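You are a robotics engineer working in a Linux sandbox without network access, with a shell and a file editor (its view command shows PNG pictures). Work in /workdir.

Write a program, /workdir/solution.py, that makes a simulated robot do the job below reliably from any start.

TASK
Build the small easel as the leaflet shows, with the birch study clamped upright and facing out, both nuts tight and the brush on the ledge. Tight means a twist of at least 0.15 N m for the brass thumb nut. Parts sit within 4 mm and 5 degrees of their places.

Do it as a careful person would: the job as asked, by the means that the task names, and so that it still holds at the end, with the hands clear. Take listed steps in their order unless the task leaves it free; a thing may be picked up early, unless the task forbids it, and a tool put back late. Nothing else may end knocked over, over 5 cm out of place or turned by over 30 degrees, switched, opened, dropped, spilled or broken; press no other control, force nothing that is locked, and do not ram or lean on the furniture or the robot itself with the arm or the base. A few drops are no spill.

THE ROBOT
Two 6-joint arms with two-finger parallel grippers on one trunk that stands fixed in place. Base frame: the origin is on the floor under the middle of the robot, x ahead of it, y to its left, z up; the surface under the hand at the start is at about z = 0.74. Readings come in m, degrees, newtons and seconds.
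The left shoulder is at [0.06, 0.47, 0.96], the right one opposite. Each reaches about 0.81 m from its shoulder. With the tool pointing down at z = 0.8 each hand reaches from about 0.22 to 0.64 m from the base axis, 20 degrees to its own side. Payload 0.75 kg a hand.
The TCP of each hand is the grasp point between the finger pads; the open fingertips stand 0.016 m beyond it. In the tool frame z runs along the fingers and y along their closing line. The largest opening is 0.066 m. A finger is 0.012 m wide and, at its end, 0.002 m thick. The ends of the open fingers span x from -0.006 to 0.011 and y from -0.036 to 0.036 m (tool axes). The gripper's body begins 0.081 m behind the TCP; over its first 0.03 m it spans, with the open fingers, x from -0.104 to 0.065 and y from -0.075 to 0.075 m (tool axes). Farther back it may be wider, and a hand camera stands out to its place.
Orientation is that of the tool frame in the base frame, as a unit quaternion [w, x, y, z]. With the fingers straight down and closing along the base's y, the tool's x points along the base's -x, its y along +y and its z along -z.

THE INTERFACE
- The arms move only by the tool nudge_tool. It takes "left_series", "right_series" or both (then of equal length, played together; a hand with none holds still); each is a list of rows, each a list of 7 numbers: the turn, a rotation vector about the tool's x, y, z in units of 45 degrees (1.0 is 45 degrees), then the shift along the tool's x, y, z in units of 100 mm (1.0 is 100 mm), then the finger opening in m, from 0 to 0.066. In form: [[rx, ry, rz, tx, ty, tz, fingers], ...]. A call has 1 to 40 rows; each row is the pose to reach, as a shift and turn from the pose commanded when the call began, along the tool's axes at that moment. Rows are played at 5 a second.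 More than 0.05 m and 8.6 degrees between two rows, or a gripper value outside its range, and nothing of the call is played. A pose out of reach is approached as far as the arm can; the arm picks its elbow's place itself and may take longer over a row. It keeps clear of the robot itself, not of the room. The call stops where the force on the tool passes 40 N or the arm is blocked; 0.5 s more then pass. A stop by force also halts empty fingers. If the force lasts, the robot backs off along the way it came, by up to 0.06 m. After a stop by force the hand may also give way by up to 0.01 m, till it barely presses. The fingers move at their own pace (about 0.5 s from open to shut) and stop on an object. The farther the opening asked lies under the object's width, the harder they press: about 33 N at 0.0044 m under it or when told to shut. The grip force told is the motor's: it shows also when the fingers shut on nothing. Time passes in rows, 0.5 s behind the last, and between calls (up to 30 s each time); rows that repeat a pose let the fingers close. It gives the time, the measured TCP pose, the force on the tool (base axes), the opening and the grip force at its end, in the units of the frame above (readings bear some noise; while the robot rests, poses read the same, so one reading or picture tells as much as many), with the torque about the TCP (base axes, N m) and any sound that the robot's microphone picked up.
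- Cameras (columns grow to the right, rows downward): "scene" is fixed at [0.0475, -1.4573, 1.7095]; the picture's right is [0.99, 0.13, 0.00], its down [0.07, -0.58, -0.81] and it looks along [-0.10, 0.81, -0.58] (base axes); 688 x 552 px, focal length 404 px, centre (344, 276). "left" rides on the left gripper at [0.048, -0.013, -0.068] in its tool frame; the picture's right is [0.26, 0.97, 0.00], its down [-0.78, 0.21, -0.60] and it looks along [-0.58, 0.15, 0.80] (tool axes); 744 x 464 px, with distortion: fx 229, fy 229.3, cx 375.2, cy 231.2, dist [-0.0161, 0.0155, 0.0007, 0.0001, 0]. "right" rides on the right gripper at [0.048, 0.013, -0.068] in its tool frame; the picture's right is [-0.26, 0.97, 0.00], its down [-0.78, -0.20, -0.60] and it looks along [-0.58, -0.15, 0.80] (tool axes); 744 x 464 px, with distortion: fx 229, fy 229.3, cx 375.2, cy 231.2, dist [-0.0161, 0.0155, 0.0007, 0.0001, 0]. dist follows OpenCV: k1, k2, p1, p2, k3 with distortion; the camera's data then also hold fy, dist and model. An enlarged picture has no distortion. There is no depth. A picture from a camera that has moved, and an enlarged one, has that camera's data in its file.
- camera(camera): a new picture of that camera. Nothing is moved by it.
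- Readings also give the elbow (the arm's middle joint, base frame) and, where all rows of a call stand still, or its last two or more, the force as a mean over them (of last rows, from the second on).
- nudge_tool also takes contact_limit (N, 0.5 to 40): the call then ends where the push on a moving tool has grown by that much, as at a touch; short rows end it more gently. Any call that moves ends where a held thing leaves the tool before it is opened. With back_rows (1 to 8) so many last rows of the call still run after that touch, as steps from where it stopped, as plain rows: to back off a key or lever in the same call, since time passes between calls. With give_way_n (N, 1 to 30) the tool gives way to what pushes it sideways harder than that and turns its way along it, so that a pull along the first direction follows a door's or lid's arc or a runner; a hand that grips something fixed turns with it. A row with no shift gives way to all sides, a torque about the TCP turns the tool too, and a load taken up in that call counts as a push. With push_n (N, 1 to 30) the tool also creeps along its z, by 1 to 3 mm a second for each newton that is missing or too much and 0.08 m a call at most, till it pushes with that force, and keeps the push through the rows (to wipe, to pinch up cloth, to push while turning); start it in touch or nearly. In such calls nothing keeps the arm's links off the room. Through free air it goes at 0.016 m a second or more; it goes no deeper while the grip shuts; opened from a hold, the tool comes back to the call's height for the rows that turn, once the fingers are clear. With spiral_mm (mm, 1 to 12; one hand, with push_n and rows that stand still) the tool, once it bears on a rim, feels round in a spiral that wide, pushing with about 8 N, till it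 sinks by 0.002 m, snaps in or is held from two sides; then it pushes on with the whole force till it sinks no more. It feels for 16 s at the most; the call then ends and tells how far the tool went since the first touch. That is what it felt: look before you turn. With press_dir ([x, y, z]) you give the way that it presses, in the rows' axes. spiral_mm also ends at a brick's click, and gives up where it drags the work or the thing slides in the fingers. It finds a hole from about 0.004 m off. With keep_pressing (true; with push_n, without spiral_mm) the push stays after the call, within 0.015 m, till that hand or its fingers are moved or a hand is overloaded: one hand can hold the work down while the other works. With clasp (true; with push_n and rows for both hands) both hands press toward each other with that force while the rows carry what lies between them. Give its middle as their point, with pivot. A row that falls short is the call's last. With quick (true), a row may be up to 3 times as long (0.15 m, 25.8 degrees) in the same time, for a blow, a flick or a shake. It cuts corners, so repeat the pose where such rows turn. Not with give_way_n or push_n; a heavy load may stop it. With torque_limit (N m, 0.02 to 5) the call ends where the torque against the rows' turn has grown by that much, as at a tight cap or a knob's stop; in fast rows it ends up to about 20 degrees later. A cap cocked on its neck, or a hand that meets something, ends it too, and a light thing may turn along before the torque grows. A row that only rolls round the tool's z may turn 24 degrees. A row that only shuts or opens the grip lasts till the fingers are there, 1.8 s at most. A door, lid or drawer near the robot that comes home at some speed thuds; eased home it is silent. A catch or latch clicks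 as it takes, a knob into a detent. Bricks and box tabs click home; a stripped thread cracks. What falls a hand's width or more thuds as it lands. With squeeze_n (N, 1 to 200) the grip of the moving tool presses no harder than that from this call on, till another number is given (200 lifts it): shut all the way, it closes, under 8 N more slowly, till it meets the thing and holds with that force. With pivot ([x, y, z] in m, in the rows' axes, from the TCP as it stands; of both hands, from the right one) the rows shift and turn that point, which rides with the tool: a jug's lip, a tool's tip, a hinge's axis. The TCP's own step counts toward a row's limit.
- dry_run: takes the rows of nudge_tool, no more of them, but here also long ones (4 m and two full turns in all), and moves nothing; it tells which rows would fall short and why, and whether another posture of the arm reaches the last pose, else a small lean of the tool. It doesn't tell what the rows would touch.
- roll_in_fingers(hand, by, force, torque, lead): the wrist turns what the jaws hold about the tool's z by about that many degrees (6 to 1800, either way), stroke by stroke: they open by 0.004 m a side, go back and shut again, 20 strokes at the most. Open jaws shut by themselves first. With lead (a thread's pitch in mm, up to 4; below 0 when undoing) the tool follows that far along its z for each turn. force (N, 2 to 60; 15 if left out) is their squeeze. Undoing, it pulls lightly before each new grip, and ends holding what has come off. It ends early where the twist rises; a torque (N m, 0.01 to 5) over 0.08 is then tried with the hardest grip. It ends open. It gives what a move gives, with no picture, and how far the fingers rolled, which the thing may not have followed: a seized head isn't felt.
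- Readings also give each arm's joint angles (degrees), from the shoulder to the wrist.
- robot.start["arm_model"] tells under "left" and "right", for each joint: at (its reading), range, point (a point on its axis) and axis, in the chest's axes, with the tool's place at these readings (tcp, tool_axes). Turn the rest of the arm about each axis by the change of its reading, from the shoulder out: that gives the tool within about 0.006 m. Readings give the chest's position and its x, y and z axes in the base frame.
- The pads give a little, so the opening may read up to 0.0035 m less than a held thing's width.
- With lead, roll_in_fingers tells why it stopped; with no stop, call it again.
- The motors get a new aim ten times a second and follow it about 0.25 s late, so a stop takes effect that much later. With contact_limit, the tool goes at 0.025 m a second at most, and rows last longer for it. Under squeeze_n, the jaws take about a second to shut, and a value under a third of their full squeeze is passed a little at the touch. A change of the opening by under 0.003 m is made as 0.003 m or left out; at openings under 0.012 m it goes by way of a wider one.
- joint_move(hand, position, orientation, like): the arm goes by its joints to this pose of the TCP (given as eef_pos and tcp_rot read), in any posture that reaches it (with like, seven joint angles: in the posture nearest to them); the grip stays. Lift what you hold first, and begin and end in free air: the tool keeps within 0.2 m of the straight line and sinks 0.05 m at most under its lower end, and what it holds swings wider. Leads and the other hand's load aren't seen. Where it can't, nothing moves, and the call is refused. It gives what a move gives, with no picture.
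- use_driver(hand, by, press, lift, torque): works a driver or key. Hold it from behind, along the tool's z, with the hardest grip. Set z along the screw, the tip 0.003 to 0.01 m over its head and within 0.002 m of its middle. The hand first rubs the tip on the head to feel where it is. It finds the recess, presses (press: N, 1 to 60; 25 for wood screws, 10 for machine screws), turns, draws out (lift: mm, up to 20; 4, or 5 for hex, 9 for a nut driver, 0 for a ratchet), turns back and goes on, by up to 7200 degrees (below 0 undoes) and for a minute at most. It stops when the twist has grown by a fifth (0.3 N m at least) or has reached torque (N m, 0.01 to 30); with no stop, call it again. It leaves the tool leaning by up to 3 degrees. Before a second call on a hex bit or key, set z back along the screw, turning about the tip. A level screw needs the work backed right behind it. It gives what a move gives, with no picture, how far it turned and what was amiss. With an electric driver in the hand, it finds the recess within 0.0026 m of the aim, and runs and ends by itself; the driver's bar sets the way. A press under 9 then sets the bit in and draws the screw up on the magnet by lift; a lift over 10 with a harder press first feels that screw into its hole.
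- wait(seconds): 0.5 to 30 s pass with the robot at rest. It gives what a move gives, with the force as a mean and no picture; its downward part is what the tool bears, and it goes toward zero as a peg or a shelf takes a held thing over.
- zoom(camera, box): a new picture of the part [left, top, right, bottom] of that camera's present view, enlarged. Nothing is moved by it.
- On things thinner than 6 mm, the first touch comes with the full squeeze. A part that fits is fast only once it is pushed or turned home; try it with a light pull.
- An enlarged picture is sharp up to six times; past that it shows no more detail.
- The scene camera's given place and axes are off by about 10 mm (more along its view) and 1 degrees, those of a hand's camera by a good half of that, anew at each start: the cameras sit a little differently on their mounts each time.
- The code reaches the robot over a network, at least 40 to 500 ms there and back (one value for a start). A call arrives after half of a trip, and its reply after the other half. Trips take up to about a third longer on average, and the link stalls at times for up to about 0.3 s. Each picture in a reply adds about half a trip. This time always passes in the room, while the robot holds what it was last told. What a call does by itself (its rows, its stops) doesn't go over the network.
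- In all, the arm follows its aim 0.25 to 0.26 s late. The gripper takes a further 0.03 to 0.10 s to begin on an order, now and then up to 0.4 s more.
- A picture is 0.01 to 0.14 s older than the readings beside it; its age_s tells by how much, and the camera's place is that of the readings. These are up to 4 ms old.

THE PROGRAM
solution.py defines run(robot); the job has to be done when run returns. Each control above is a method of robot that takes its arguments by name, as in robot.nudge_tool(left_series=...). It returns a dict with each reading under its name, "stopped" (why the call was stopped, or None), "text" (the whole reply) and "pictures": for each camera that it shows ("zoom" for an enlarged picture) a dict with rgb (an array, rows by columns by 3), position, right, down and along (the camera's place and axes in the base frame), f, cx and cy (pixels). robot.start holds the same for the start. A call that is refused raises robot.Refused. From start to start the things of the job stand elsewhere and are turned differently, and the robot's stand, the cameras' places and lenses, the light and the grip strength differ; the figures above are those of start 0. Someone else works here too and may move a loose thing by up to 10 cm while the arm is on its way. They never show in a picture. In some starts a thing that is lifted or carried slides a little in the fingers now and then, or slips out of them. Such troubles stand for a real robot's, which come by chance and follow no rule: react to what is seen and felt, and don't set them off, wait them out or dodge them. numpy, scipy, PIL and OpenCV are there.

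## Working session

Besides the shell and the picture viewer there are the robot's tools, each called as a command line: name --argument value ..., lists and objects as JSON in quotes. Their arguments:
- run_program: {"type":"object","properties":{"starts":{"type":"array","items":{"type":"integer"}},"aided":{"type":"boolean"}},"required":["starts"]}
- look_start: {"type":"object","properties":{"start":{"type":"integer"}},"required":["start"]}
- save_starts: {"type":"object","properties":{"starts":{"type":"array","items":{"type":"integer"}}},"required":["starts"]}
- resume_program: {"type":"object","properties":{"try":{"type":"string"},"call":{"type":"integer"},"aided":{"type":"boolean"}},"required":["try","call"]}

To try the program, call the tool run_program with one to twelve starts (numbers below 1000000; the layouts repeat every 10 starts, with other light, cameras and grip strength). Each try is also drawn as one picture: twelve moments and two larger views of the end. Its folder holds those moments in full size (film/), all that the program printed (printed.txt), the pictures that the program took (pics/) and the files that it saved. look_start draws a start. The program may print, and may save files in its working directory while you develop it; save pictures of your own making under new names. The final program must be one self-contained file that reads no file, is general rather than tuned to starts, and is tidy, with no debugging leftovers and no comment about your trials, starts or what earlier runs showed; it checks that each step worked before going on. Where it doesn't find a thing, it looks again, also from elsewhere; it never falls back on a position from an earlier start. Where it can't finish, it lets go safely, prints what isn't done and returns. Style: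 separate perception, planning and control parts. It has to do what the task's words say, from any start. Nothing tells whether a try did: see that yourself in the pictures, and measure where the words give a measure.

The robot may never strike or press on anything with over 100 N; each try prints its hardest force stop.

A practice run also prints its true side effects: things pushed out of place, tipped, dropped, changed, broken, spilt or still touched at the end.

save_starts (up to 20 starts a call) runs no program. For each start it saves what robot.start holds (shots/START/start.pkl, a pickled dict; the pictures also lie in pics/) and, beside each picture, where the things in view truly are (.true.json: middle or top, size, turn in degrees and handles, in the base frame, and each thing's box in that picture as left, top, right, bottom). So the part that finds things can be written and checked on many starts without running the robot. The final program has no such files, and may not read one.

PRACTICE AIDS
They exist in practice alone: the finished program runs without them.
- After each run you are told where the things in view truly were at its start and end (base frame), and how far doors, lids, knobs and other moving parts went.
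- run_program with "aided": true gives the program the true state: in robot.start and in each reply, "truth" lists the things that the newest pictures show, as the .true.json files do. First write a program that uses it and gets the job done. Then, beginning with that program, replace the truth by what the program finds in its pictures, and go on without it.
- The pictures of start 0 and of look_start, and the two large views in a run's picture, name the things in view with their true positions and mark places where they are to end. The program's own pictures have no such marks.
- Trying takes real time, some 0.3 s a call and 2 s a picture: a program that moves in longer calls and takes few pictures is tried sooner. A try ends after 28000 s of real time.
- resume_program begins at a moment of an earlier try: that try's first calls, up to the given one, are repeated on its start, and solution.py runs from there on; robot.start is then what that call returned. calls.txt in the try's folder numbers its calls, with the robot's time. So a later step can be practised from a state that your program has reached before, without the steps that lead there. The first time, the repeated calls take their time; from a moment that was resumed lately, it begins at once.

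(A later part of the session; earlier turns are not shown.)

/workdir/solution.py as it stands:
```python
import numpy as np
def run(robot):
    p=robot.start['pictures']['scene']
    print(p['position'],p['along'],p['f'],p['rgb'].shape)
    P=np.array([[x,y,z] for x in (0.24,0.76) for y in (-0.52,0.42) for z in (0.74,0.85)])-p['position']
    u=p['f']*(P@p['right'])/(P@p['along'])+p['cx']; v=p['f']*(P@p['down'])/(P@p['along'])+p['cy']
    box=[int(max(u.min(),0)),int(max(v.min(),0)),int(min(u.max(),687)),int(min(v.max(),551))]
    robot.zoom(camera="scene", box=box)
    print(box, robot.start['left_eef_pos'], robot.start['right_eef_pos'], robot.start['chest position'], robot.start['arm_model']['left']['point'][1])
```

View /workdir/pics/lay0.png

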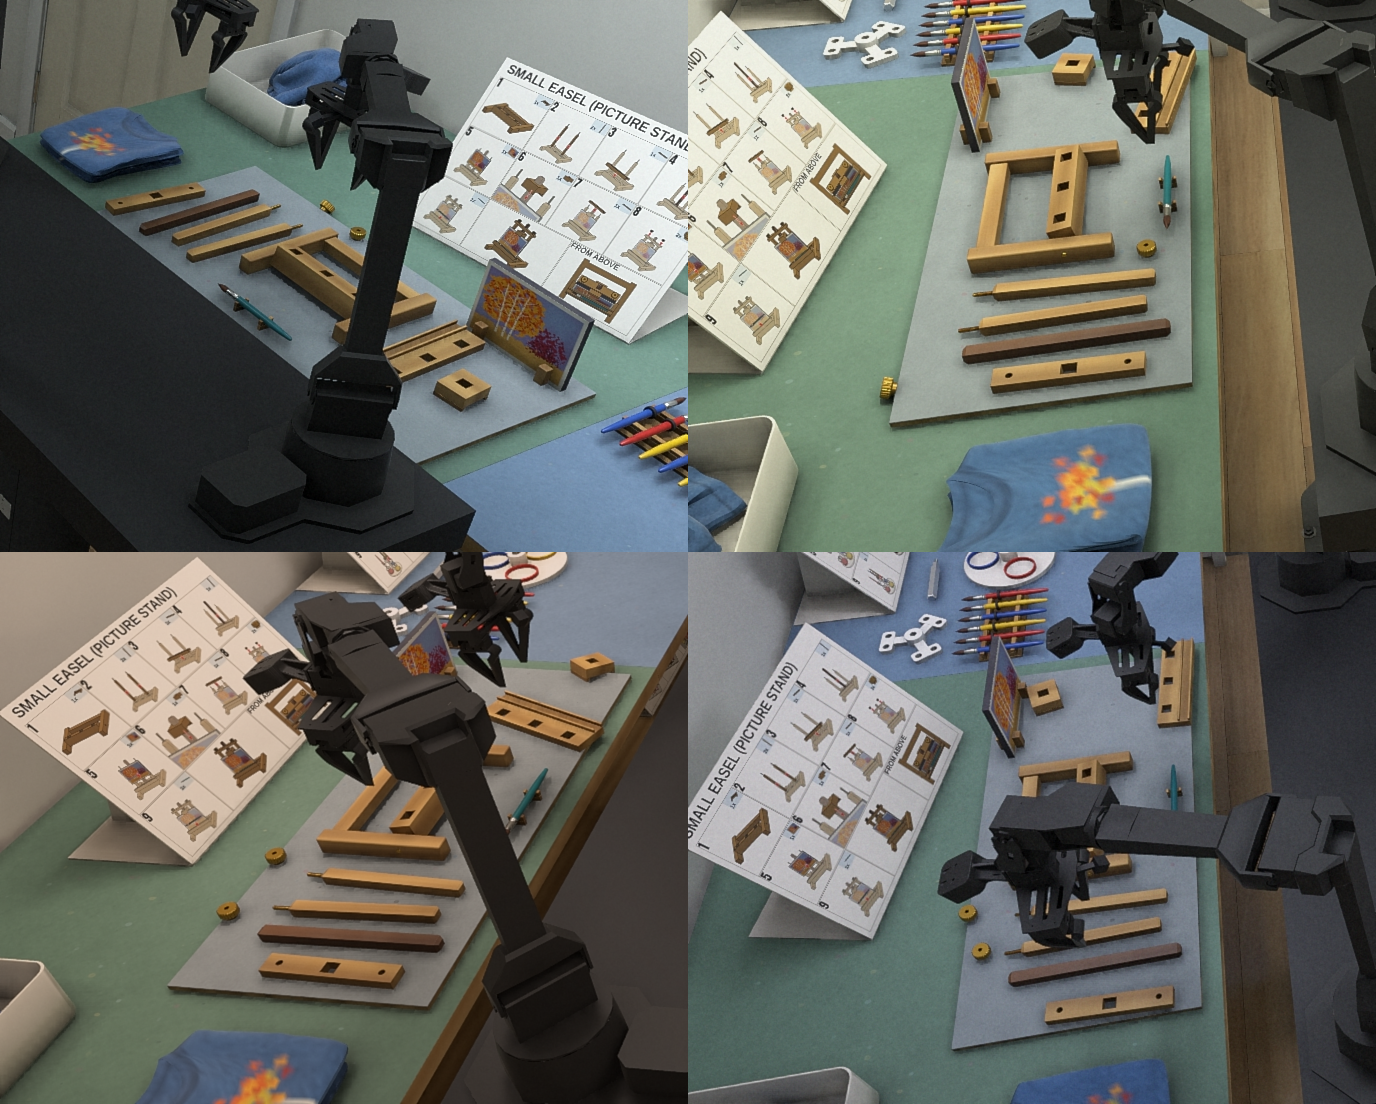

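View /workdir/pics/lay1.png

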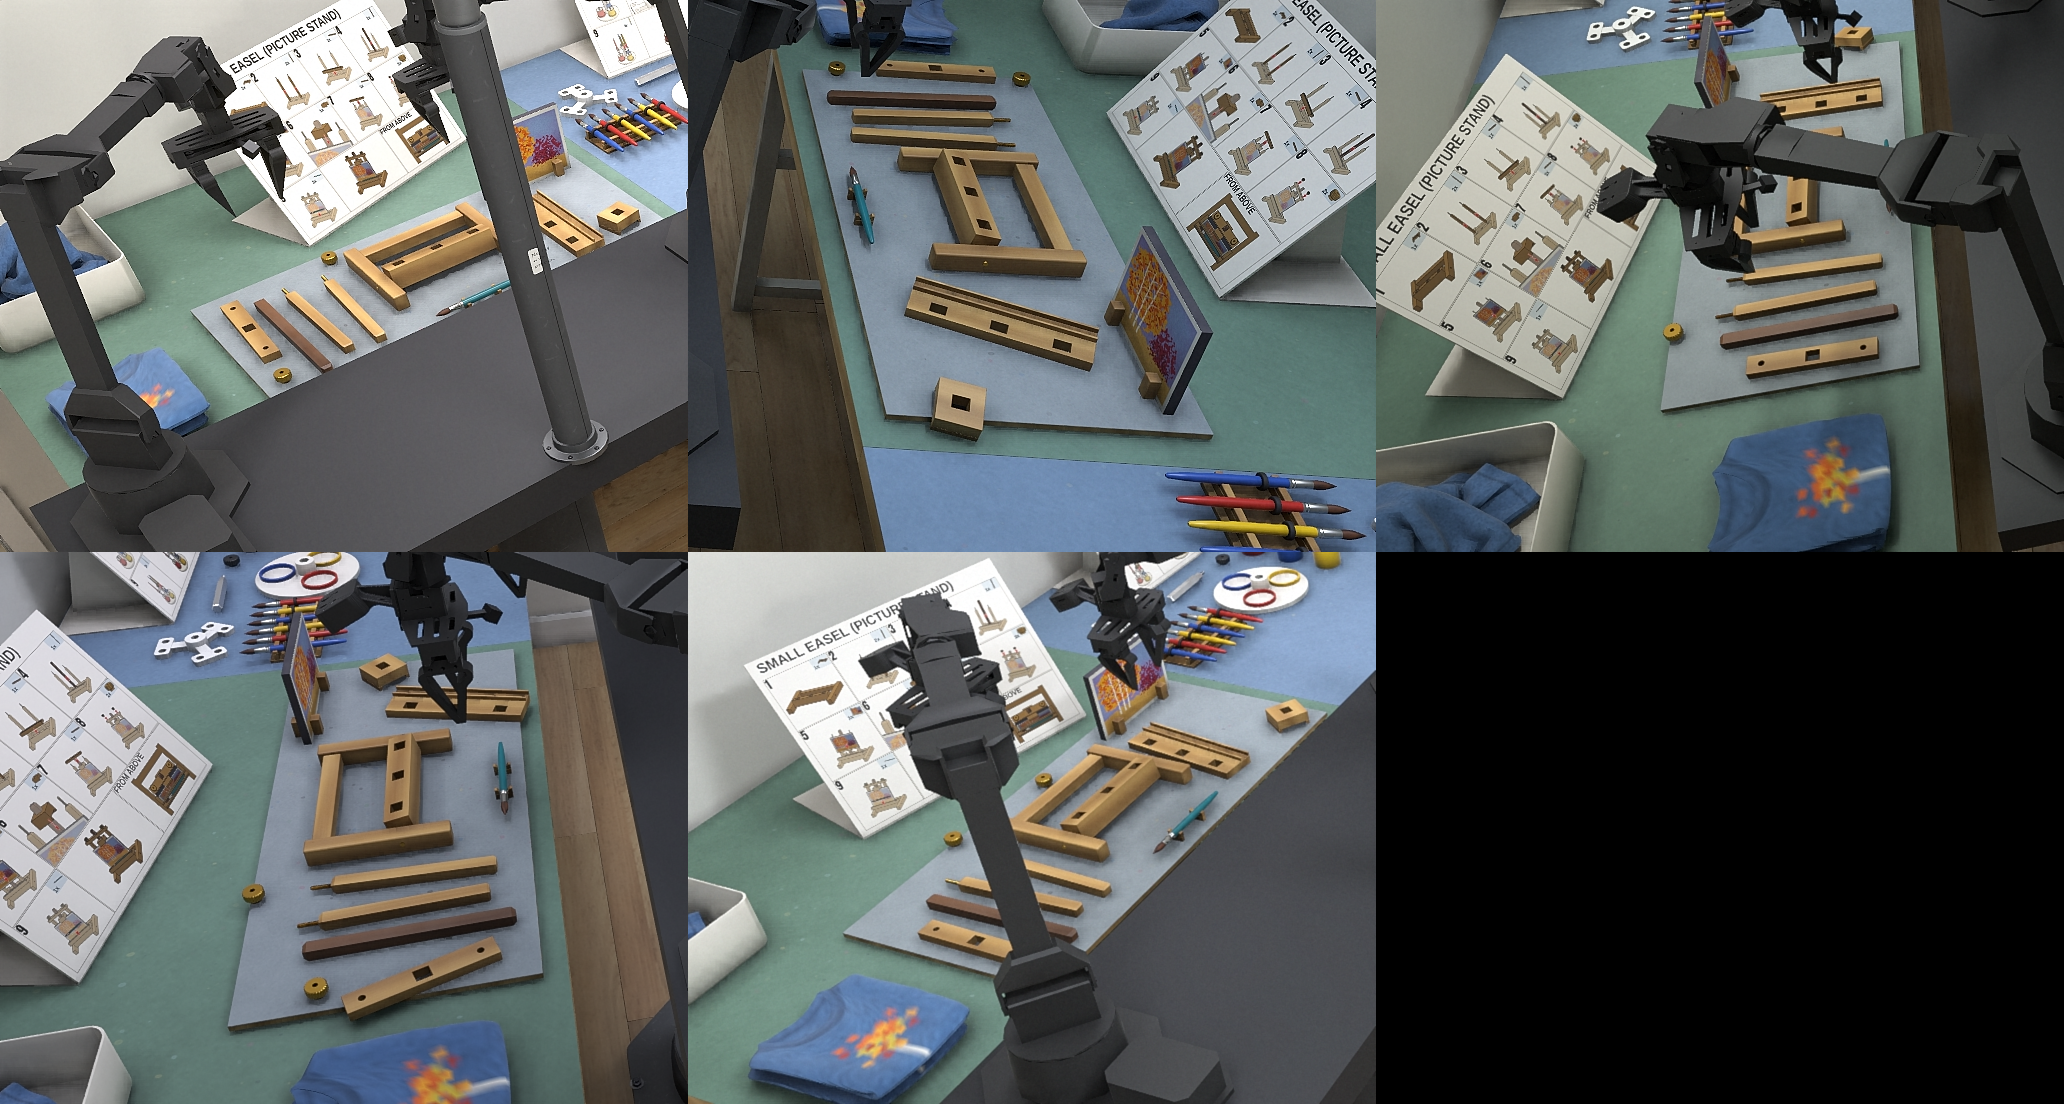

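```bash
cd /workdir; cat > dev/kin.py <<'E'
import numpy as np
from scipy.spatial.transform import Rotation as Rot
np.set_printoptions(precision=4, suppress=True, linewidth=160)
def Rx(a): c,s=np.cos(np.radians(a)),np.sin(np.radians(a)); return np.array([[1,0,0],[0,c,-s],[0,s,c]])
def Ry(a): c,s=np.cos(np.radians(a)),np.sin(np.radians(a)); return np.array([[c,0,s],[0,1,0],[-s,0,c]])
def Rz(a): c,s=np.cos(np.radians(a)),np.sin(np.radians(a)); return np.array([[c,-s,0],[s,c,0],[0,0,1]])
def q2R(q): return Rot.from_quat([q[1],q[2],q[3],q[0]]).as_matrix()
def R2q(R):
    q=Rot.from_matrix(R).as_quat(); return [float(q[3]),float(q[0]),float(q[1]),float(q[2])]
def rv(v): return Rot.from_rotvec(np.array(v,float),degrees=True).as_matrix()
def lg(R): return Rot.from_matrix(R).as_rotvec(degrees=True)
def T(R=np.eye(3),p=(0,0,0)):
    M=np.eye(4); M[:3,:3]=R; M[:3,3]=p; return M
def inv(M): return T(M[:3,:3].T,-M[:3,:3].T@M[:3,3])
def unit(v): v=np.array(v,float); return v/np.linalg.norm(v)
DOWN=np.diag([-1.,1,-1])
SH={'left':np.array([.06,.47,.96]),'right':np.array([.06,-.47,.96])}
SG={'left':np.array([-1,1,1,-1,1,-1.]),'right':np.ones(6)}
L1=np.hypot(.3,.06); A1=np.degrees(np.arctan2(.06,.3)); L2=.3; L3=.1998
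LO=np.array([-175,-104,2,-175,-105,-175.]); HI=np.array([175,70,178,175,126,175.])
def canon(side,q7): return np.array(q7,float)[[0,1,3,4,5,6]]*SG[side]
def fk(side,q):
    R=Rz(q[0]); e=SH[side]+R@Ry(q[1]+A1)@[0,0,L1]; R=R@Ry(q[1]+q[2]); w=e+R[:,2]*L2
    R=R@Rz(q[3])@Ry(q[4])@Rz(q[5]); return T(R,w+R[:,2]*L3)
def ik(side,M):
    w=M[:3,3]-M[:3,2]*L3-SH[side]; d=np.linalg.norm(w)
    if d>L1+L2-1e-4 or d<0.1: return []
    q0=np.degrees(np.arctan2(w[1],w[0])); a=np.degrees(np.arccos(w[2]/d))
    b=np.degrees(np.arccos((L1*L1+d*d-L2*L2)/(2*L1*d))); c=np.degrees(np.arccos((L2*L2+d*d-L1*L1)/(2*L2*d)))
    q1=a-b-A1; q2=a+c-q1
    W=(Rz(q0)@Ry(q1+q2)).T@M[:3,:3]
    out=[]
    for s in (1,-1):
        q4=s*np.degrees(np.arccos(np.clip(W[2,2],-1,1))); q3=np.degrees(np.arctan2(s*W[1,2],s*W[0,2])); q5=np.degrees(np.arctan2(s*W[2,1],-s*W[2,0]))
        q=np.array([q0,q1,q2,q3,q4,q5])
        if np.all(q>LO) and np.all(q<HI): out.append(q)
    return out
E
python3 - <<'E'
import sys; sys.path.insert(0,'dev')
from kin import *
import pickle
for s in range(10):
    d=pickle.load(open(f'shots/{s}/start.pkl','rb'))
    for side in ('left','right'):
        q=canon(side,d['arm_model'][side]['at']); M=fk(side,q)
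        c=d['pictures'][side]; C=T(np.c_[c['right'],c['down'],c['along']],c['position']); Tm=T(q2R(d[side+'_tcp_rot']),d[side+'_eef_pos'])
        X=inv(Tm)@C
        print(s,side,(M[:3,3]-d[side+'_eef_pos'])*1000, lg(M[:3,:3].T@Tm[:3,:3]).round(2), X[:3,3], lg(X[:3,:3]).round(1), c['f'],c['cx'],c['cy'],c['dist'][:2])
E
```

```text
0 left [ 0.1947 -0.3076 -0.2903] [-0.   -0.   -0.01] [ 0.0487 -0.0125 -0.0666] [-31.2 -24.   72.4] 229.0 375.2 231.2 [-0.0161  0.0155]
0 right [ 0.3112  0.2784 -0.0467] [-0.03 -0.02  0.04] [ 0.0469  0.0116 -0.0686] [-25.7 -33.4 100.8] 229.0 375.2 231.2 [-0.0161  0.0155]
1 left [ 0.1544 -0.3151 -0.0187] [ 0.05  0.   -0.01] [ 0.0487 -0.0119 -0.0669] [-31.3 -23.9  72.4] 229.0 375.2 231.2 [-0.0161  0.0155]
1 right [ 0.3009  0.3183 -0.0084] [ 0.   -0.06  0.  ] [ 0.0484  0.0117 -0.0683] [-25.7 -33.3 100.8] 229.0 375.2 231.2 [-0.0161  0.0155]
2 left [ 0.0617 -0.3388 -0.1223] [-0.08 -0.04 -0.03] [ 0.0486 -0.0138 -0.0667] [-31.1 -24.   72.4] 229.0 375.2 231.2 [-0.0161  0.0155]
2 right [ 0.1228  0.2977 -0.3492] [-0.01 -0.01  0.05] [ 0.0461  0.0123 -0.0686] [-25.7 -33.4 100.8] 229.0 375.2 231.2 [-0.0161  0.0155]
3 left [ 0.3428 -0.3622  0.1118] [ 0.01 -0.02  0.02] [ 0.0486 -0.012  -0.0668] [-31.2 -24.   72.4] 229.0 375.2 231.2 [-0.0161  0.0155]
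3 right [ 0.3279  0.5385 -0.2984] [ 0.03  0.01 -0.05] [ 0.0477  0.0113 -0.0685] [-25.8 -33.4 100.9] 229.0 375.2 231.2 [-0.0161  0.0155]
4 left [ 0.4387 -0.1231 -0.0447] [ 0.06 -0.02 -0.05] [ 0.0487 -0.0115 -0.0666] [-31.2 -23.9  72.4] 229.0 375.2 231.2 [-0.0161  0.0155]
4 right [ 0.1609  0.4596 -0.287 ] [ 0.   -0.01  0.06] [ 0.0482  0.0112 -0.0683] [-25.7 -33.4 100.8] 229.0 375.2 231.2 [-0.0161  0.0155]
5 left [ 0.2283 -0.2756 -0.1568] [-0.01 -0.1  -0.04] [ 0.0486 -0.0135 -0.0667] [-31.  -23.9  72.4] 229.0 375.2 231.2 [-0.0161  0.0155]
5 right [ 0.1726  0.3297 -0.3091] [-0.01 -0.08 -0.03] [ 0.0464  0.0121 -0.0685] [-25.5 -33.4 100.8] 229.0 375.2 231.2 [-0.0161  0.0155]
6 left [ 0.1345 -0.2408 -0.1255] [-0.01 -0.08 -0.05] [ 0.0481 -0.0111 -0.0666] [-31.2 -23.9  72.5] 229.0 375.2 231.2 [-0.0161  0.0155]
6 right [ 0.1266  0.4206 -0.2823] [-0.02 -0.02 -0.03] [ 0.0486  0.0115 -0.0685] [-25.8 -33.4 100.9] 229.0 375.2 231.2 [-0.0161  0.0155]
7 left [ 0.2608 -0.1434 -0.2756] [ 0.05  0.02 -0.06] [ 0.0491 -0.0123 -0.0664] [-31.3 -24.   72.4] 229.0 375.2 231.2 [-0.0161  0.0155]
7 right [-0.1019  0.2939 -0.205 ] [ 0.07 -0.09 -0.05] [ 0.047   0.0113 -0.0687] [-25.7 -33.3 100.8] 229.0 375.2 231.2 [-0.0161  0.0155]
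8 left [ 0.14   -0.1309 -0.0991] [-0.04 -0.08 -0.03] [ 0.0488 -0.0131 -0.0667] [-31.1 -24.   72.4] 229.0 375.2 231.2 [-0.0161  0.0155]
8 right [ 0.1702  0.4798 -0.0581] [-0.   -0.11  0.03] [ 0.0466  0.0116 -0.0687] [-25.6 -33.3 100.8] 229.0 375.2 231.2 [-0.0161  0.0155]
9 left [ 0.393  -0.3985 -0.0724] [ 0.06 -0.07 -0.09] [ 0.0483 -0.0132 -0.067 ] [-31.2 -24.   72.6] 229.0 375.2 231.2 [-0.0161  0.0155]
9 right [ 0.1369  0.1416 -0.0248] [ 0.03 -0.07 -0.01] [ 0.0467  0.0118 -0.0684] [-25.7 -33.4 100.9] 229.0 375.2 231.2 [-0.0161  0.0155]
```

```bash
cd /workdir; cat > dev/lib1.py <<'E'
import time, pickle, json
CAMX={'left':T(rv([-31.2,-24,72.4]),[.048,-.013,-.068]),'right':T(rv([-25.7,-33.4,100.8]),[.048,.013,-.068])}
LOG=[]
class Arm:
    def __init__(s,robot,side):
        s.robot=robot; s.side=side; s.read(robot.start); s.C=s.M.copy(); s.w=0.066
    def read(s,r):
        s.M=T(q2R(r[s.side+'_tcp_rot']),r[s.side+'_eef_pos']); s.q=canon(s.side,r[s.side+'_joint angles']); s.r=r
    def near(s,M,q=None):
        q=s.q if q is None else q
        c=ik(s.side,M)
        return min(c,key=lambda a:np.abs(a-q).sum()) if c else None
    def play(s,poses,hold=0,**kw):
        poses=list(poses)+[poses[-1]]*hold
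        while poses:
            part,poses=poses[:40],poses[40:]
            rows=[]
            for P in part:
                D=inv(s.C)@P; rows.append([*map(float,lg(D[:3,:3])/45),*map(float,D[:3,3]/.1),float(s.w)])
            r=s.robot.nudge_tool(**{s.side+'_series':rows},**kw); s.read(r); s.C=part[-1]
            LOG.append(('move',s.side,s.C.copy(),{k:v for k,v in r.items() if k!='pictures'}))
            extra=[l for l in r['text'].split('\n') if not l.startswith(('left_','right_','chest','clock','right joints','left joints'))]
            if r['stopped'] or extra: print('  !',r['stopped'],extra)
            if r['stopped']: s.C=s.M.copy(); break
        return r
    def report(s,tag=''):
        qc=s.near(s.C)
        print(tag,s.side,s.C[:3,3],'err',((s.M-s.C)[:3,3]*1000).round(1),lg(s.M[:3,:3]@s.C[:3,:3].T).round(2),'dq',None if qc is None else (s.q-qc).round(1),'F',s.r[s.side+'_ft_force'],'w',s.r[s.side+'_width'])
    def line(s,M,step=0.04,ang=8.0,w=None,**kw):
        if w is not None: s.w=w
        d=M[:3,3]-s.C[:3,3]; v=lg(M[:3,:3]@s.C[:3,:3].T)
        n=max(1,int(np.ceil(max(np.linalg.norm(d)/step,np.linalg.norm(v)/ang))))
        return s.play([T(rv(v*k/n)@s.C[:3,:3],s.C[:3,3]+d*k/n) for k in range(1,n+1)],**kw)
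    def joint(s,q,step=0.04,ang=8.0,w=None,**kw):
        if w is not None: s.w=w
        q0=s.near(s.C)
        P=[fk(s.side,q0+(q-q0)*k/200) for k in range(201)]
        c=np.r_[0,np.cumsum([max(np.linalg.norm((b-a)[:3,3])/step,np.linalg.norm(lg(a[:3,:3].T@b[:3,:3]))/ang,np.abs(q-q0).max()/200/12) for a,b in zip(P,P[1:])])]
        n=max(1,int(np.ceil(c[-1])))
        return s.play([fk(s.side,q0+(q-q0)*np.interp(c[-1]*k/n,c,np.arange(201)/200)) for k in range(1,n+1)],**kw)
    def view_pose(s,target,dist,az,el,pix=(375,130),zmin=0.80,prefer=None):
        """camera at target+dist*dir(az,el); the target at pixel pix"""
        d=np.array([np.cos(np.radians(az))*np.cos(np.radians(el)),np.sin(np.radians(az))*np.cos(np.radians(el)),np.sin(np.radians(el))])
        c=np.array(target)+d*dist; ray=unit([(pix[0]-375)/229,(pix[1]-231)/229,1])
        R0=Rot.align_vectors([-d],[ray])[0].as_matrix(); best=None
        for a in range(0,360,10):
            M=T(rv(d*a)@R0,c)@inv(CAMX[s.side])
            pts=np.array([[0,.036,.016],[0,-.036,.016],[.065,0,-.08],[-.104,0,-.08],[0,.075,-.08],[0,-.075,-.08],[0,0,-.25]])@M[:3,:3].T+M[:3,3]
            if pts[:,2].min()<zmin: continue
            for q in ik(s.side,M):
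                if q[4]<15 or q[2]<22 or np.min(np.r_[q-LO,HI-q])<4: continue
                cost=np.abs(q-(s.q if prefer is None else prefer))[3:].sum()
                if best is None or cost<best[0]: best=(cost,q)
        return None if best is None else best[1]
    def shot(s,target=None,size=0.2,tag=''):
        if target is None: r=s.robot.camera(camera=s.side); p=r['pictures'][s.side]
        else:
            X=inv(s.M@CAMX[s.side])@np.r_[target,1]; u=375+229*X[0]/X[2]; v=231+229*X[1]/X[2]; h=max(229*size/2/X[2],39); w=h*744/464
            w=min(w,371); h=min(h,231); u=np.clip(u,w,743-w); v=np.clip(v,h,463-h)
            r=s.robot.zoom(camera=s.side,box=[int(u-w),int(v-h),int(u+w),int(v+h)]); p=r['pictures']['zoom']
        LOG.append(('pic',s.side,tag,p,s.M.copy(),s.q.copy(),s.r[s.side+'_width'],r.get('truth')))
        return p
def dump(): pickle.dump(LOG,open('log.pkl','wb'))
E
cat > dev/e1.py <<'E'
def run(robot):
    R=Arm(robot,'right'); L=Arm(robot,'left')
    home={a.side:a.q.copy() for a in (R,L)}
    L.joint(L.near(T(DOWN,[.3,.35,1.03]))); L.report()
    def see(A,tag,t,dist,az,el,size,zmin=.80):
        q=A.view_pose(t,dist,az,el,zmin=zmin,prefer=home[A.side])
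        if q is None: print('no view',tag); return
        A.joint(q); A.report(tag); A.shot(None,tag=tag); A.shot(t,size,tag=tag)
    B=[.44,-.12,.78]
    see(R,'base',B,.22,180,80,.2)
    see(R,'base',B,.22,180,55,.2)
    see(R,'base',B,.24,-120,50,.2)
    see(R,'base',B,.24,-90,35,.2)
    see(R,'base',B,.22,-60,70,.2)
    see(R,'socket',[.43,-.19,.79],.15,-100,70,.06)
    G=[.405,-.334,.76]
    see(R,'ledge',G,.2,-90,80,.16)
    see(R,'ledge',G,.2,170,40,.12)
    see(R,'ledge',G,.2,120,50,.16)
    K=[.339,-.421,.76]
    see(R,'clamp',K,.17,100,80,.08)
    see(R,'clamp',K,.17,20,40,.08)
    see(R,'clamp',K,.17,100,40,.08)
    see(R,'study',[.575,-.375,.81],.25,170,45,.2)
    see(R,'brush',[.295,-.12,.765],.2,-90,70,.14)
    see(R,'leaflet',[.80,-.1,.86],.3,-170,35,.25,zmin=.9)
    dump()
E
cat dev/kin.py dev/lib1.py dev/e1.py > solution.py
```

```text
(no output)
```

run_program --starts '[5]'

```text
start 5: the program ran to its end; ended at 40 s after 46 calls; force stops 0; side effects: none; picture: runs/005_start5/film.png
truly, at the start (base frame, m): easel upright middle [0.425, 0.051, 0.759], turned -92.0 degrees; easel upright middle [0.435, 0.109, 0.759], turned -88.0 degrees; easel mast middle [0.415, 0.157, 0.759], turned -89.0 degrees; easel ledge middle [0.405, -0.334, 0.761], turned 1.0 degrees; birch study middle [0.575, -0.375, 0.813], turned -90.0 degrees; easel clamp block middle [0.339, -0.421, 0.763], turned 13.0 degrees; easel head rail middle [0.476, 0.202, 0.758], turned 178.0 degrees; sable brush middle [0.295, -0.12, 0.765], turned -104.0 degrees; brass thumb nut middle [0.582, 0.014, 0.759], turned 165.0 degrees; brass thumb nut middle [0.325, 0.214, 0.759], turned 86.0 degrees; easel base middle [0.457, -0.12, 0.774], turned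 -90.0 degrees; easel work board middle [0.44, -0.12, 0.759], turned -90.0 degrees; folded painting t-shirt middle [0.42, 0.415, 0.771], turned -89.0 degrees; folded painting t-shirt middle [0.43, 0.419, 0.75], turned -91.0 degrees
truly, at the end (base frame, m): easel upright middle [0.436, 0.054, 0.759], turned -89.0 degrees; easel upright middle [0.443, 0.112, 0.759], turned -85.0 degrees; easel mast middle [0.42, 0.159, 0.759], turned -86.0 degrees; easel ledge middle [0.43, -0.331, 0.761], turned 3.0 degrees; birch study middle [0.605, -0.364, 0.813], turned -87.0 degrees; easel clamp block middle [0.37, -0.42, 0.763], turned 15.0 degrees; easel head rail middle [0.479, 0.207, 0.758], turned -179.0 degrees; sable brush middle [0.313, -0.122, 0.765], turned -94.0 degrees; brass thumb nut middle [0.594, 0.024, 0.759], turned 168.0 degrees; brass thumb nut middle [0.327, 0.212, 0.759], turned 89.0 degrees; easel leaflet middle [0.833, -0.149, 0.873], turned -70.0 degrees; easel base middle [0.475, -0.115, 0.774], turned -88.0 degrees; folded painting t-shirt middle [0.42, 0.415, 0.771], turned -89.0 degrees; folded painting t-shirt middle [0.43, 0.419, 0.75], turned -91.0 degrees; easel work board middle [0.459, -0.116, 0.759], turned -87.0 degrees
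 left [0.3  0.35 1.03] err [ 0.1 -1.4  1.1] [0.   0.11 0.11] dq [-0.2  0.3 -0.5 -0.1  0.3 -0.2] F [2.0, -1.2, 0.9] w 0.066
base right [ 0.4469 -0.1288  0.9261] err [-3.6 -0.6  0.3] [-0.43  0.43 -0.09] dq [ 0.2 -0.1  0.3 -0.   0.4  0.3] F [-3.9, -2.9, -0.4] w 0.066
base right [ 0.3849 -0.1131  0.9155] err [ 0.9  1.2 -6.4] [-0.52  0.64 -0.34] dq [-0.1  1.3 -0.9  0.4  0.4 -0.2] F [2.7, 4.1, -0.7] w 0.066
base right [ 0.4192 -0.219   0.9117] err [ 0.6  0.5 -4.3] [-0.21  0.72  0.25] dq [-0.   1.  -0.6 -0.1  0.6 -0. ] F [4.0, 1.7, -1.4] w 0.066
base right [ 0.4564 -0.2699  0.8495] err [-1.7  3.4  1.8] [ 0.12 -0.47  0.44] dq [ 0.5 -0.2  0.1  0.2  0.  -0.4] F [-2.5, -0.1, 1.1] w 0.066
base right [ 0.4875 -0.1836  0.9031] err [-1.6  1.3  0.3] [ 0.8   0.44 -0.03] dq [-0.1 -0.   0.4  0.9 -0.1 -0.4] F [-4.5, -0.9, -0.5] w 0.066
socket right [ 0.4419 -0.2422  0.8493] err [ 0.4  3.6 -4. ] [-0.03  0.97  0.32] dq [ 0.4  1.3 -1.1 -0.   0.7  0.5] F [4.5, 1.1, -1.3] w 0.066
ledge right [ 0.4162 -0.3862  0.8753] err [ 1.8  5.5 -2.7] [0.97 0.07 0.14] dq [ 0.3  0.9 -0.4  1.2 -0.1 -0.6] F [3.3, -0.3, -0.6] w 0.066
ledge right [ 0.3236 -0.287   0.8456] err [ 2.  -0.4  0.4] [ 0.07 -0.11 -0.66] dq [-0.4  0.4 -0.5  0.1  0.3  0. ] F [1.7, 2.5, -2.8] w 0.066
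ledge right [ 0.3971 -0.2587  0.8621] err [-0.5 -0.   1.8] [-0.07 -0.31  0.32] dq [ 0.2 -0.2  0.2 -0.3  0.  -0.1] F [-2.7, -2.1, -0.1] w 0.066
clamp right [ 0.3599 -0.4282  0.8559] err [ 1.1  3.1 -1.7] [0.36 0.5  0.18] dq [ 0.3  0.9 -0.7  0.6  0.3 -0.4] F [3.2, 0.7, -1.1] w 0.066
clamp right [ 0.4014 -0.4254  0.836 ] err [-1.1  3.5  0.7] [ 1.02 -0.19  0.43] dq [ 0.3 -0.2  0.3  0.7 -0.3 -0.7] F [-4.9, -1.1, 1.7] w 0.066
clamp right [ 0.3519 -0.3625  0.8381] err [ 1.1  1.8 -2.1] [-0.14  0.25 -0.66] dq [-0.1  1.  -1.   0.5  0.4  0.1] F [2.8, 1.2, -1.6] w 0.066
study right [ 0.4767 -0.3635  0.9553] err [-0.5  1.8 -2.9] [ 0.16  0.71 -0.27] dq [ 0.2  0.6 -0.4  0.7  0.5 -0.1] F [3.7, 1.6, -0.4] w 0.066
brush right [ 0.3162 -0.1861  0.8714] err [3.3 0.8 4.9] [ 0.14 -1.14  0.32] dq [ 0.1 -0.4 -0.6 -0.7  0.   0.1] F [0.7, -0.8, 0.6] w 0.066
leaflet right [ 0.6398 -0.1436  1.0121] err [-4.1  0.7 -3.5] [0.36 1.1  0.11] dq [ 0.  -0.2  0.6  1.2  0.3 -0.3] F [-6.7, -3.3, -1.1] w 0.066
```

View /workdir/runs/005_start5/film.png

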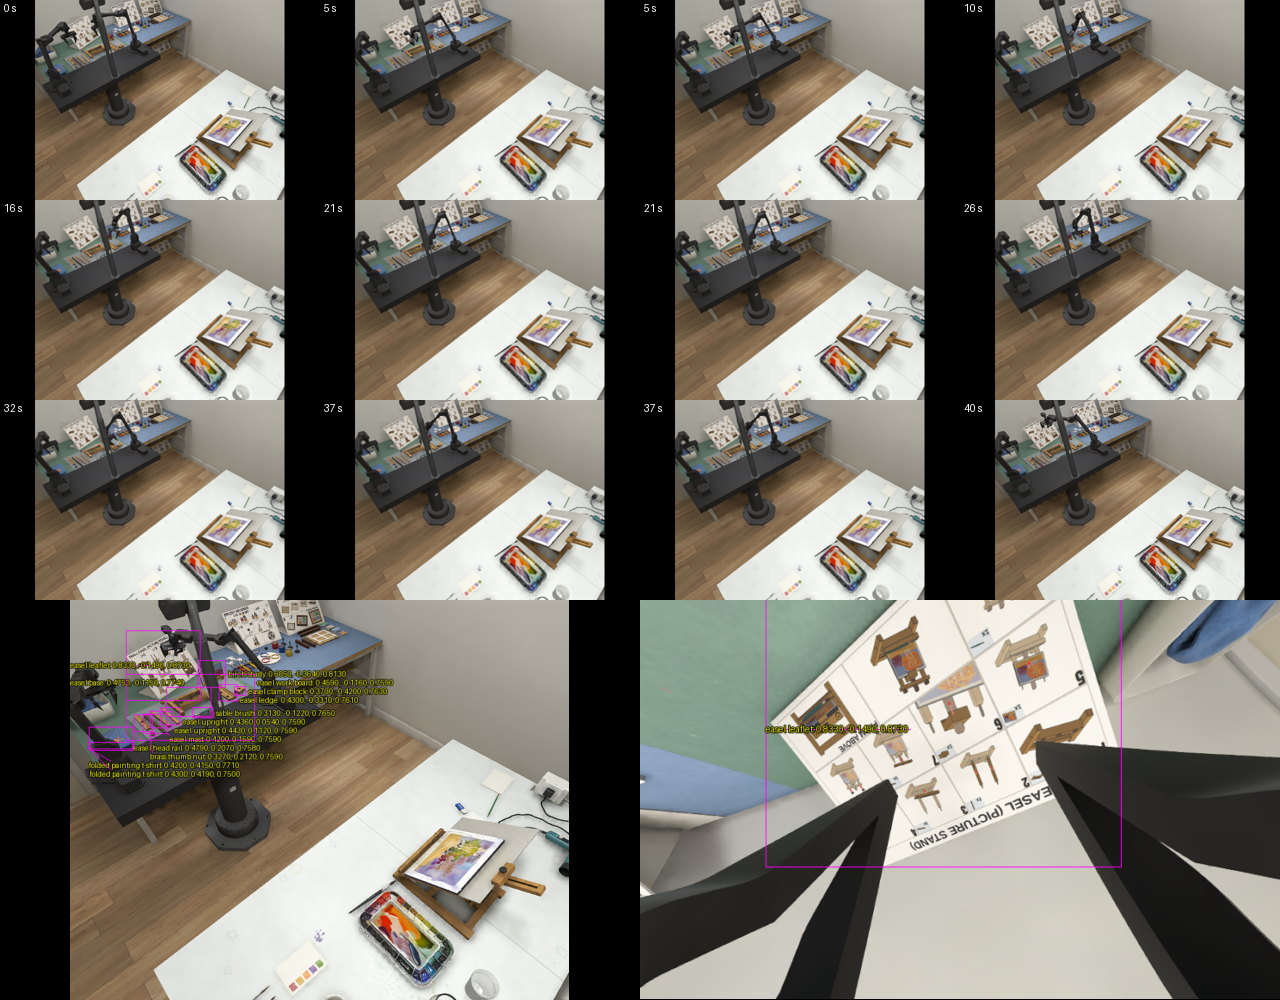

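```bash
cd /workdir; ls runs/005_start5 runs/005_start5/pics | head -80 | tr '\n' ' '; cat > dev/mont.py <<'E'
import sys
from PIL import Image, ImageDraw
def mont(files,out,n=3,scale=1.0):
    ims=[Image.open(f).convert('RGB') for f in files]; w=int(max(i.width for i in ims)*scale); h=int(max(i.height for i in ims)*scale)
    W=Image.new('RGB',(w*n,h*((len(ims)+n-1)//n)))
    for k,(i,f) in enumerate(zip(ims,files)):
        i=i.resize((int(i.width*scale),int(i.height*scale)),Image.LANCZOS); ImageDraw.Draw(i).text((3,3),f.split('/')[-1],fill=(255,0,0)); W.paste(i,((k%n)*w,(k//n)*h))
    W.save(out)
if __name__=='__main__': mont(sys.argv[4:],sys.argv[1],int(sys.argv[2]),float(sys.argv[3]))
E
python3 dev/mont.py pics/m.png 2 1 $(ls runs/005_start5/pics/*zoom.png | head -6)
```

```text
runs/005_start5: calls.txt film film.png log.pkl pics printed.txt solution.py  runs/005_start5/pics: 000_left.json 000_left.png 000_right.json 000_right.png 000_scene.json 000_scene.png 003_right.json 003_right.png 004_zoom.json 004_zoom.png 007_right.json 007_right.png 008_zoom.json 008_zoom.png 010_right.json 010_right.png 011_zoom.json 011_zoom.png 014_right.json 014_right.png 015_zoom.json 015_zoom.png 017_right.json 017_right.png 018_zoom.json 018_zoom.png 020_right.json 020_right.png 021_zoom.json 021_zoom.png 024_right.json 024_right.png 025_zoom.json 025_zoom.png 027_right.json 027_right.png 028_zoom.json 028_zoom.png 031_right.json 031_right.png 032_zoom.json 032_zoom.png 034_right.json 034_right.png 035_zoom.json 035_zoom.png 038_right.json 038_right.png 039_zoom.json 039_zoom.png 042_right.json 042_right.png 043_zoom.json 043_zoom.png 045_right.json 045_right.png 046_zoom.json 046_zoom.png 048_right.json 048_right.png 050_zoom.json 050_zoom.png 052_right.json 052_right.png 053_zoom.json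 053_zoom.png 
```

View /workdir/pics/m.png

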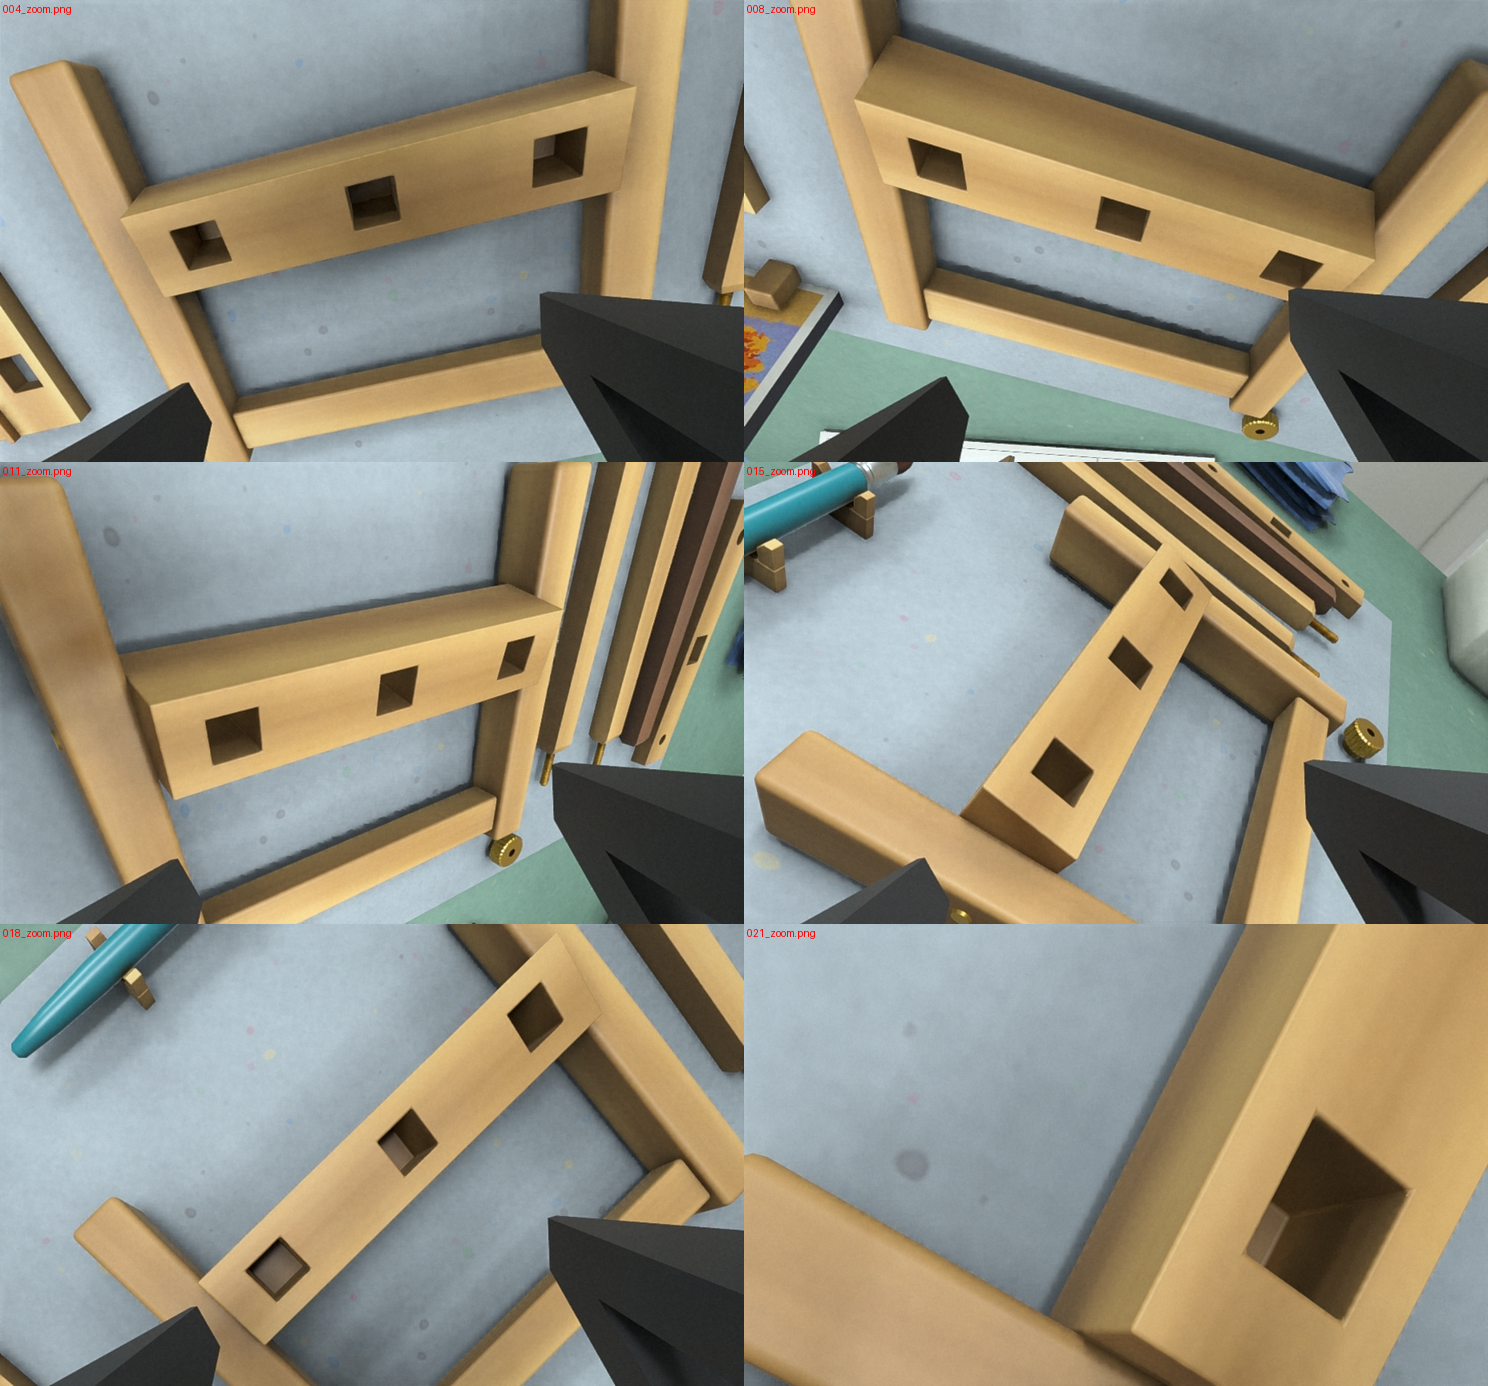

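```bash
cd /workdir; python3 dev/mont.py pics/m.png 3 0.85 $(ls runs/005_start5/pics/*zoom.png | tail -9)
```

```text
(no output)
```

View /workdir/pics/m.png

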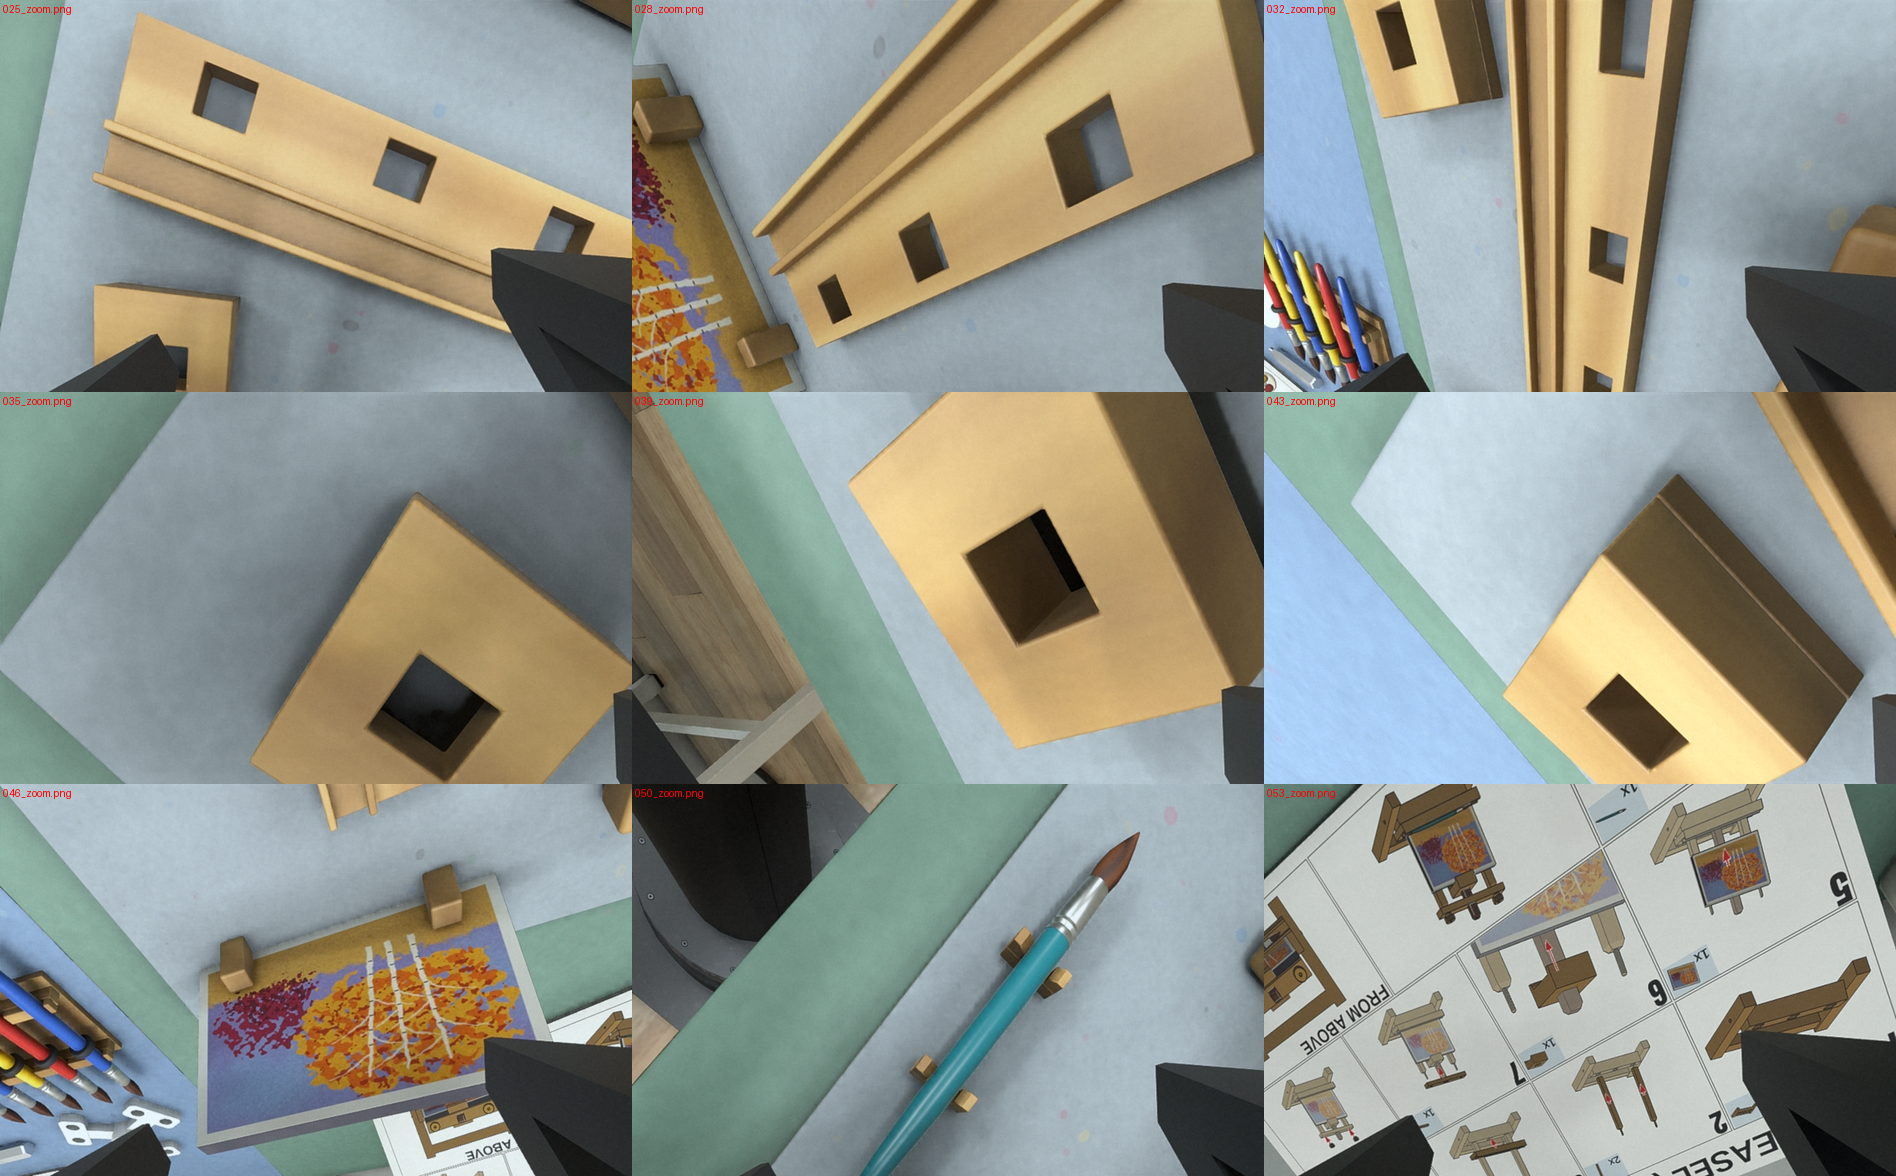

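```bash
cd /workdir; cat > dev/e2.py <<'E'
def run(robot):
    R=Arm(robot,'right'); L=Arm(robot,'left')
    home={a.side:a.q.copy() for a in (R,L)}
    def board(r): print('   board',[(t['centre'],t['yaw']) for t in (r or []) if 'board' in t['name']])
    def see(A,tag,t,dist,az,el,size,zmin=.80,full=True):
        q=A.view_pose(t,dist,az,el,zmin=zmin,prefer=home[A.side])
        if q is None: print('no view',tag); return
        A.joint(q); A.report(tag)
        if full: A.shot(None,tag=tag)
        A.shot(t,size,tag=tag); board(LOG[-1][-1])
    R.joint(R.near(T(DOWN,[.3,-.3,1.05])))
    U=[.425,.08,.76]
    see(L,'posts',[.425,.13,.76],.24,90,80,.2)
    see(L,'posts',[.425,.13,.76],.24,180,55,.2)
    see(L,'posts',[.425,.13,.76],.24,90,45,.2)
    see(L,'foot',[.32,.10,.76],.16,170,60,.08)
    see(L,'foot',[.32,.10,.76],.18,90,40,.08)
    see(L,'stud',[.53,.10,.76],.17,100,80,.08)
    see(L,'stud',[.53,.10,.76],.18,90,45,.08)
    see(L,'rail',[.476,.202,.76],.2,90,75,.14)
    see(L,'nut',[.325,.214,.76],.15,90,75,.05)
    see(L,'nut',[.325,.214,.76],.18,90,30,.05,zmin=.775)
    L.joint(L.near(T(DOWN,[.3,.35,1.05])))
    see(R,'leaflet',[.80,-.12,.87],.3,-160,35,.25,zmin=.9)
    for t in ([.76,-.27,.79],[.79,-.17,.79],[.83,-.17,.86],[.85,-.08,.86],[.80,-.27,.86],[.82,-.02,.79]): R.shot(t,.1,tag='leaf')
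    # each hand seen by the other
    R.joint(R.near(T(DOWN,[.38,-.2,1.0])))
    L.joint(L.near(T(DOWN,[.35,.12,0.95]))); L.report()
    for az,el in ((-90,20),(-135,10),(-60,10)):
        see(R,'grip',[.35,.12,1.02],.33,az,el,.3,zmin=.9,full=False)
    L.line(T(Rz(-90)@DOWN,[.35,.12,0.95])); L.report()
    for az,el in ((-90,10),(-135,10)):
        see(R,'grip',[.35,.12,1.02],.33,az,el,.3,zmin=.9,full=False)
    dump()
E
cat dev/kin.py dev/lib1.py dev/e2.py > solution.py
```

```text
(no output)
```

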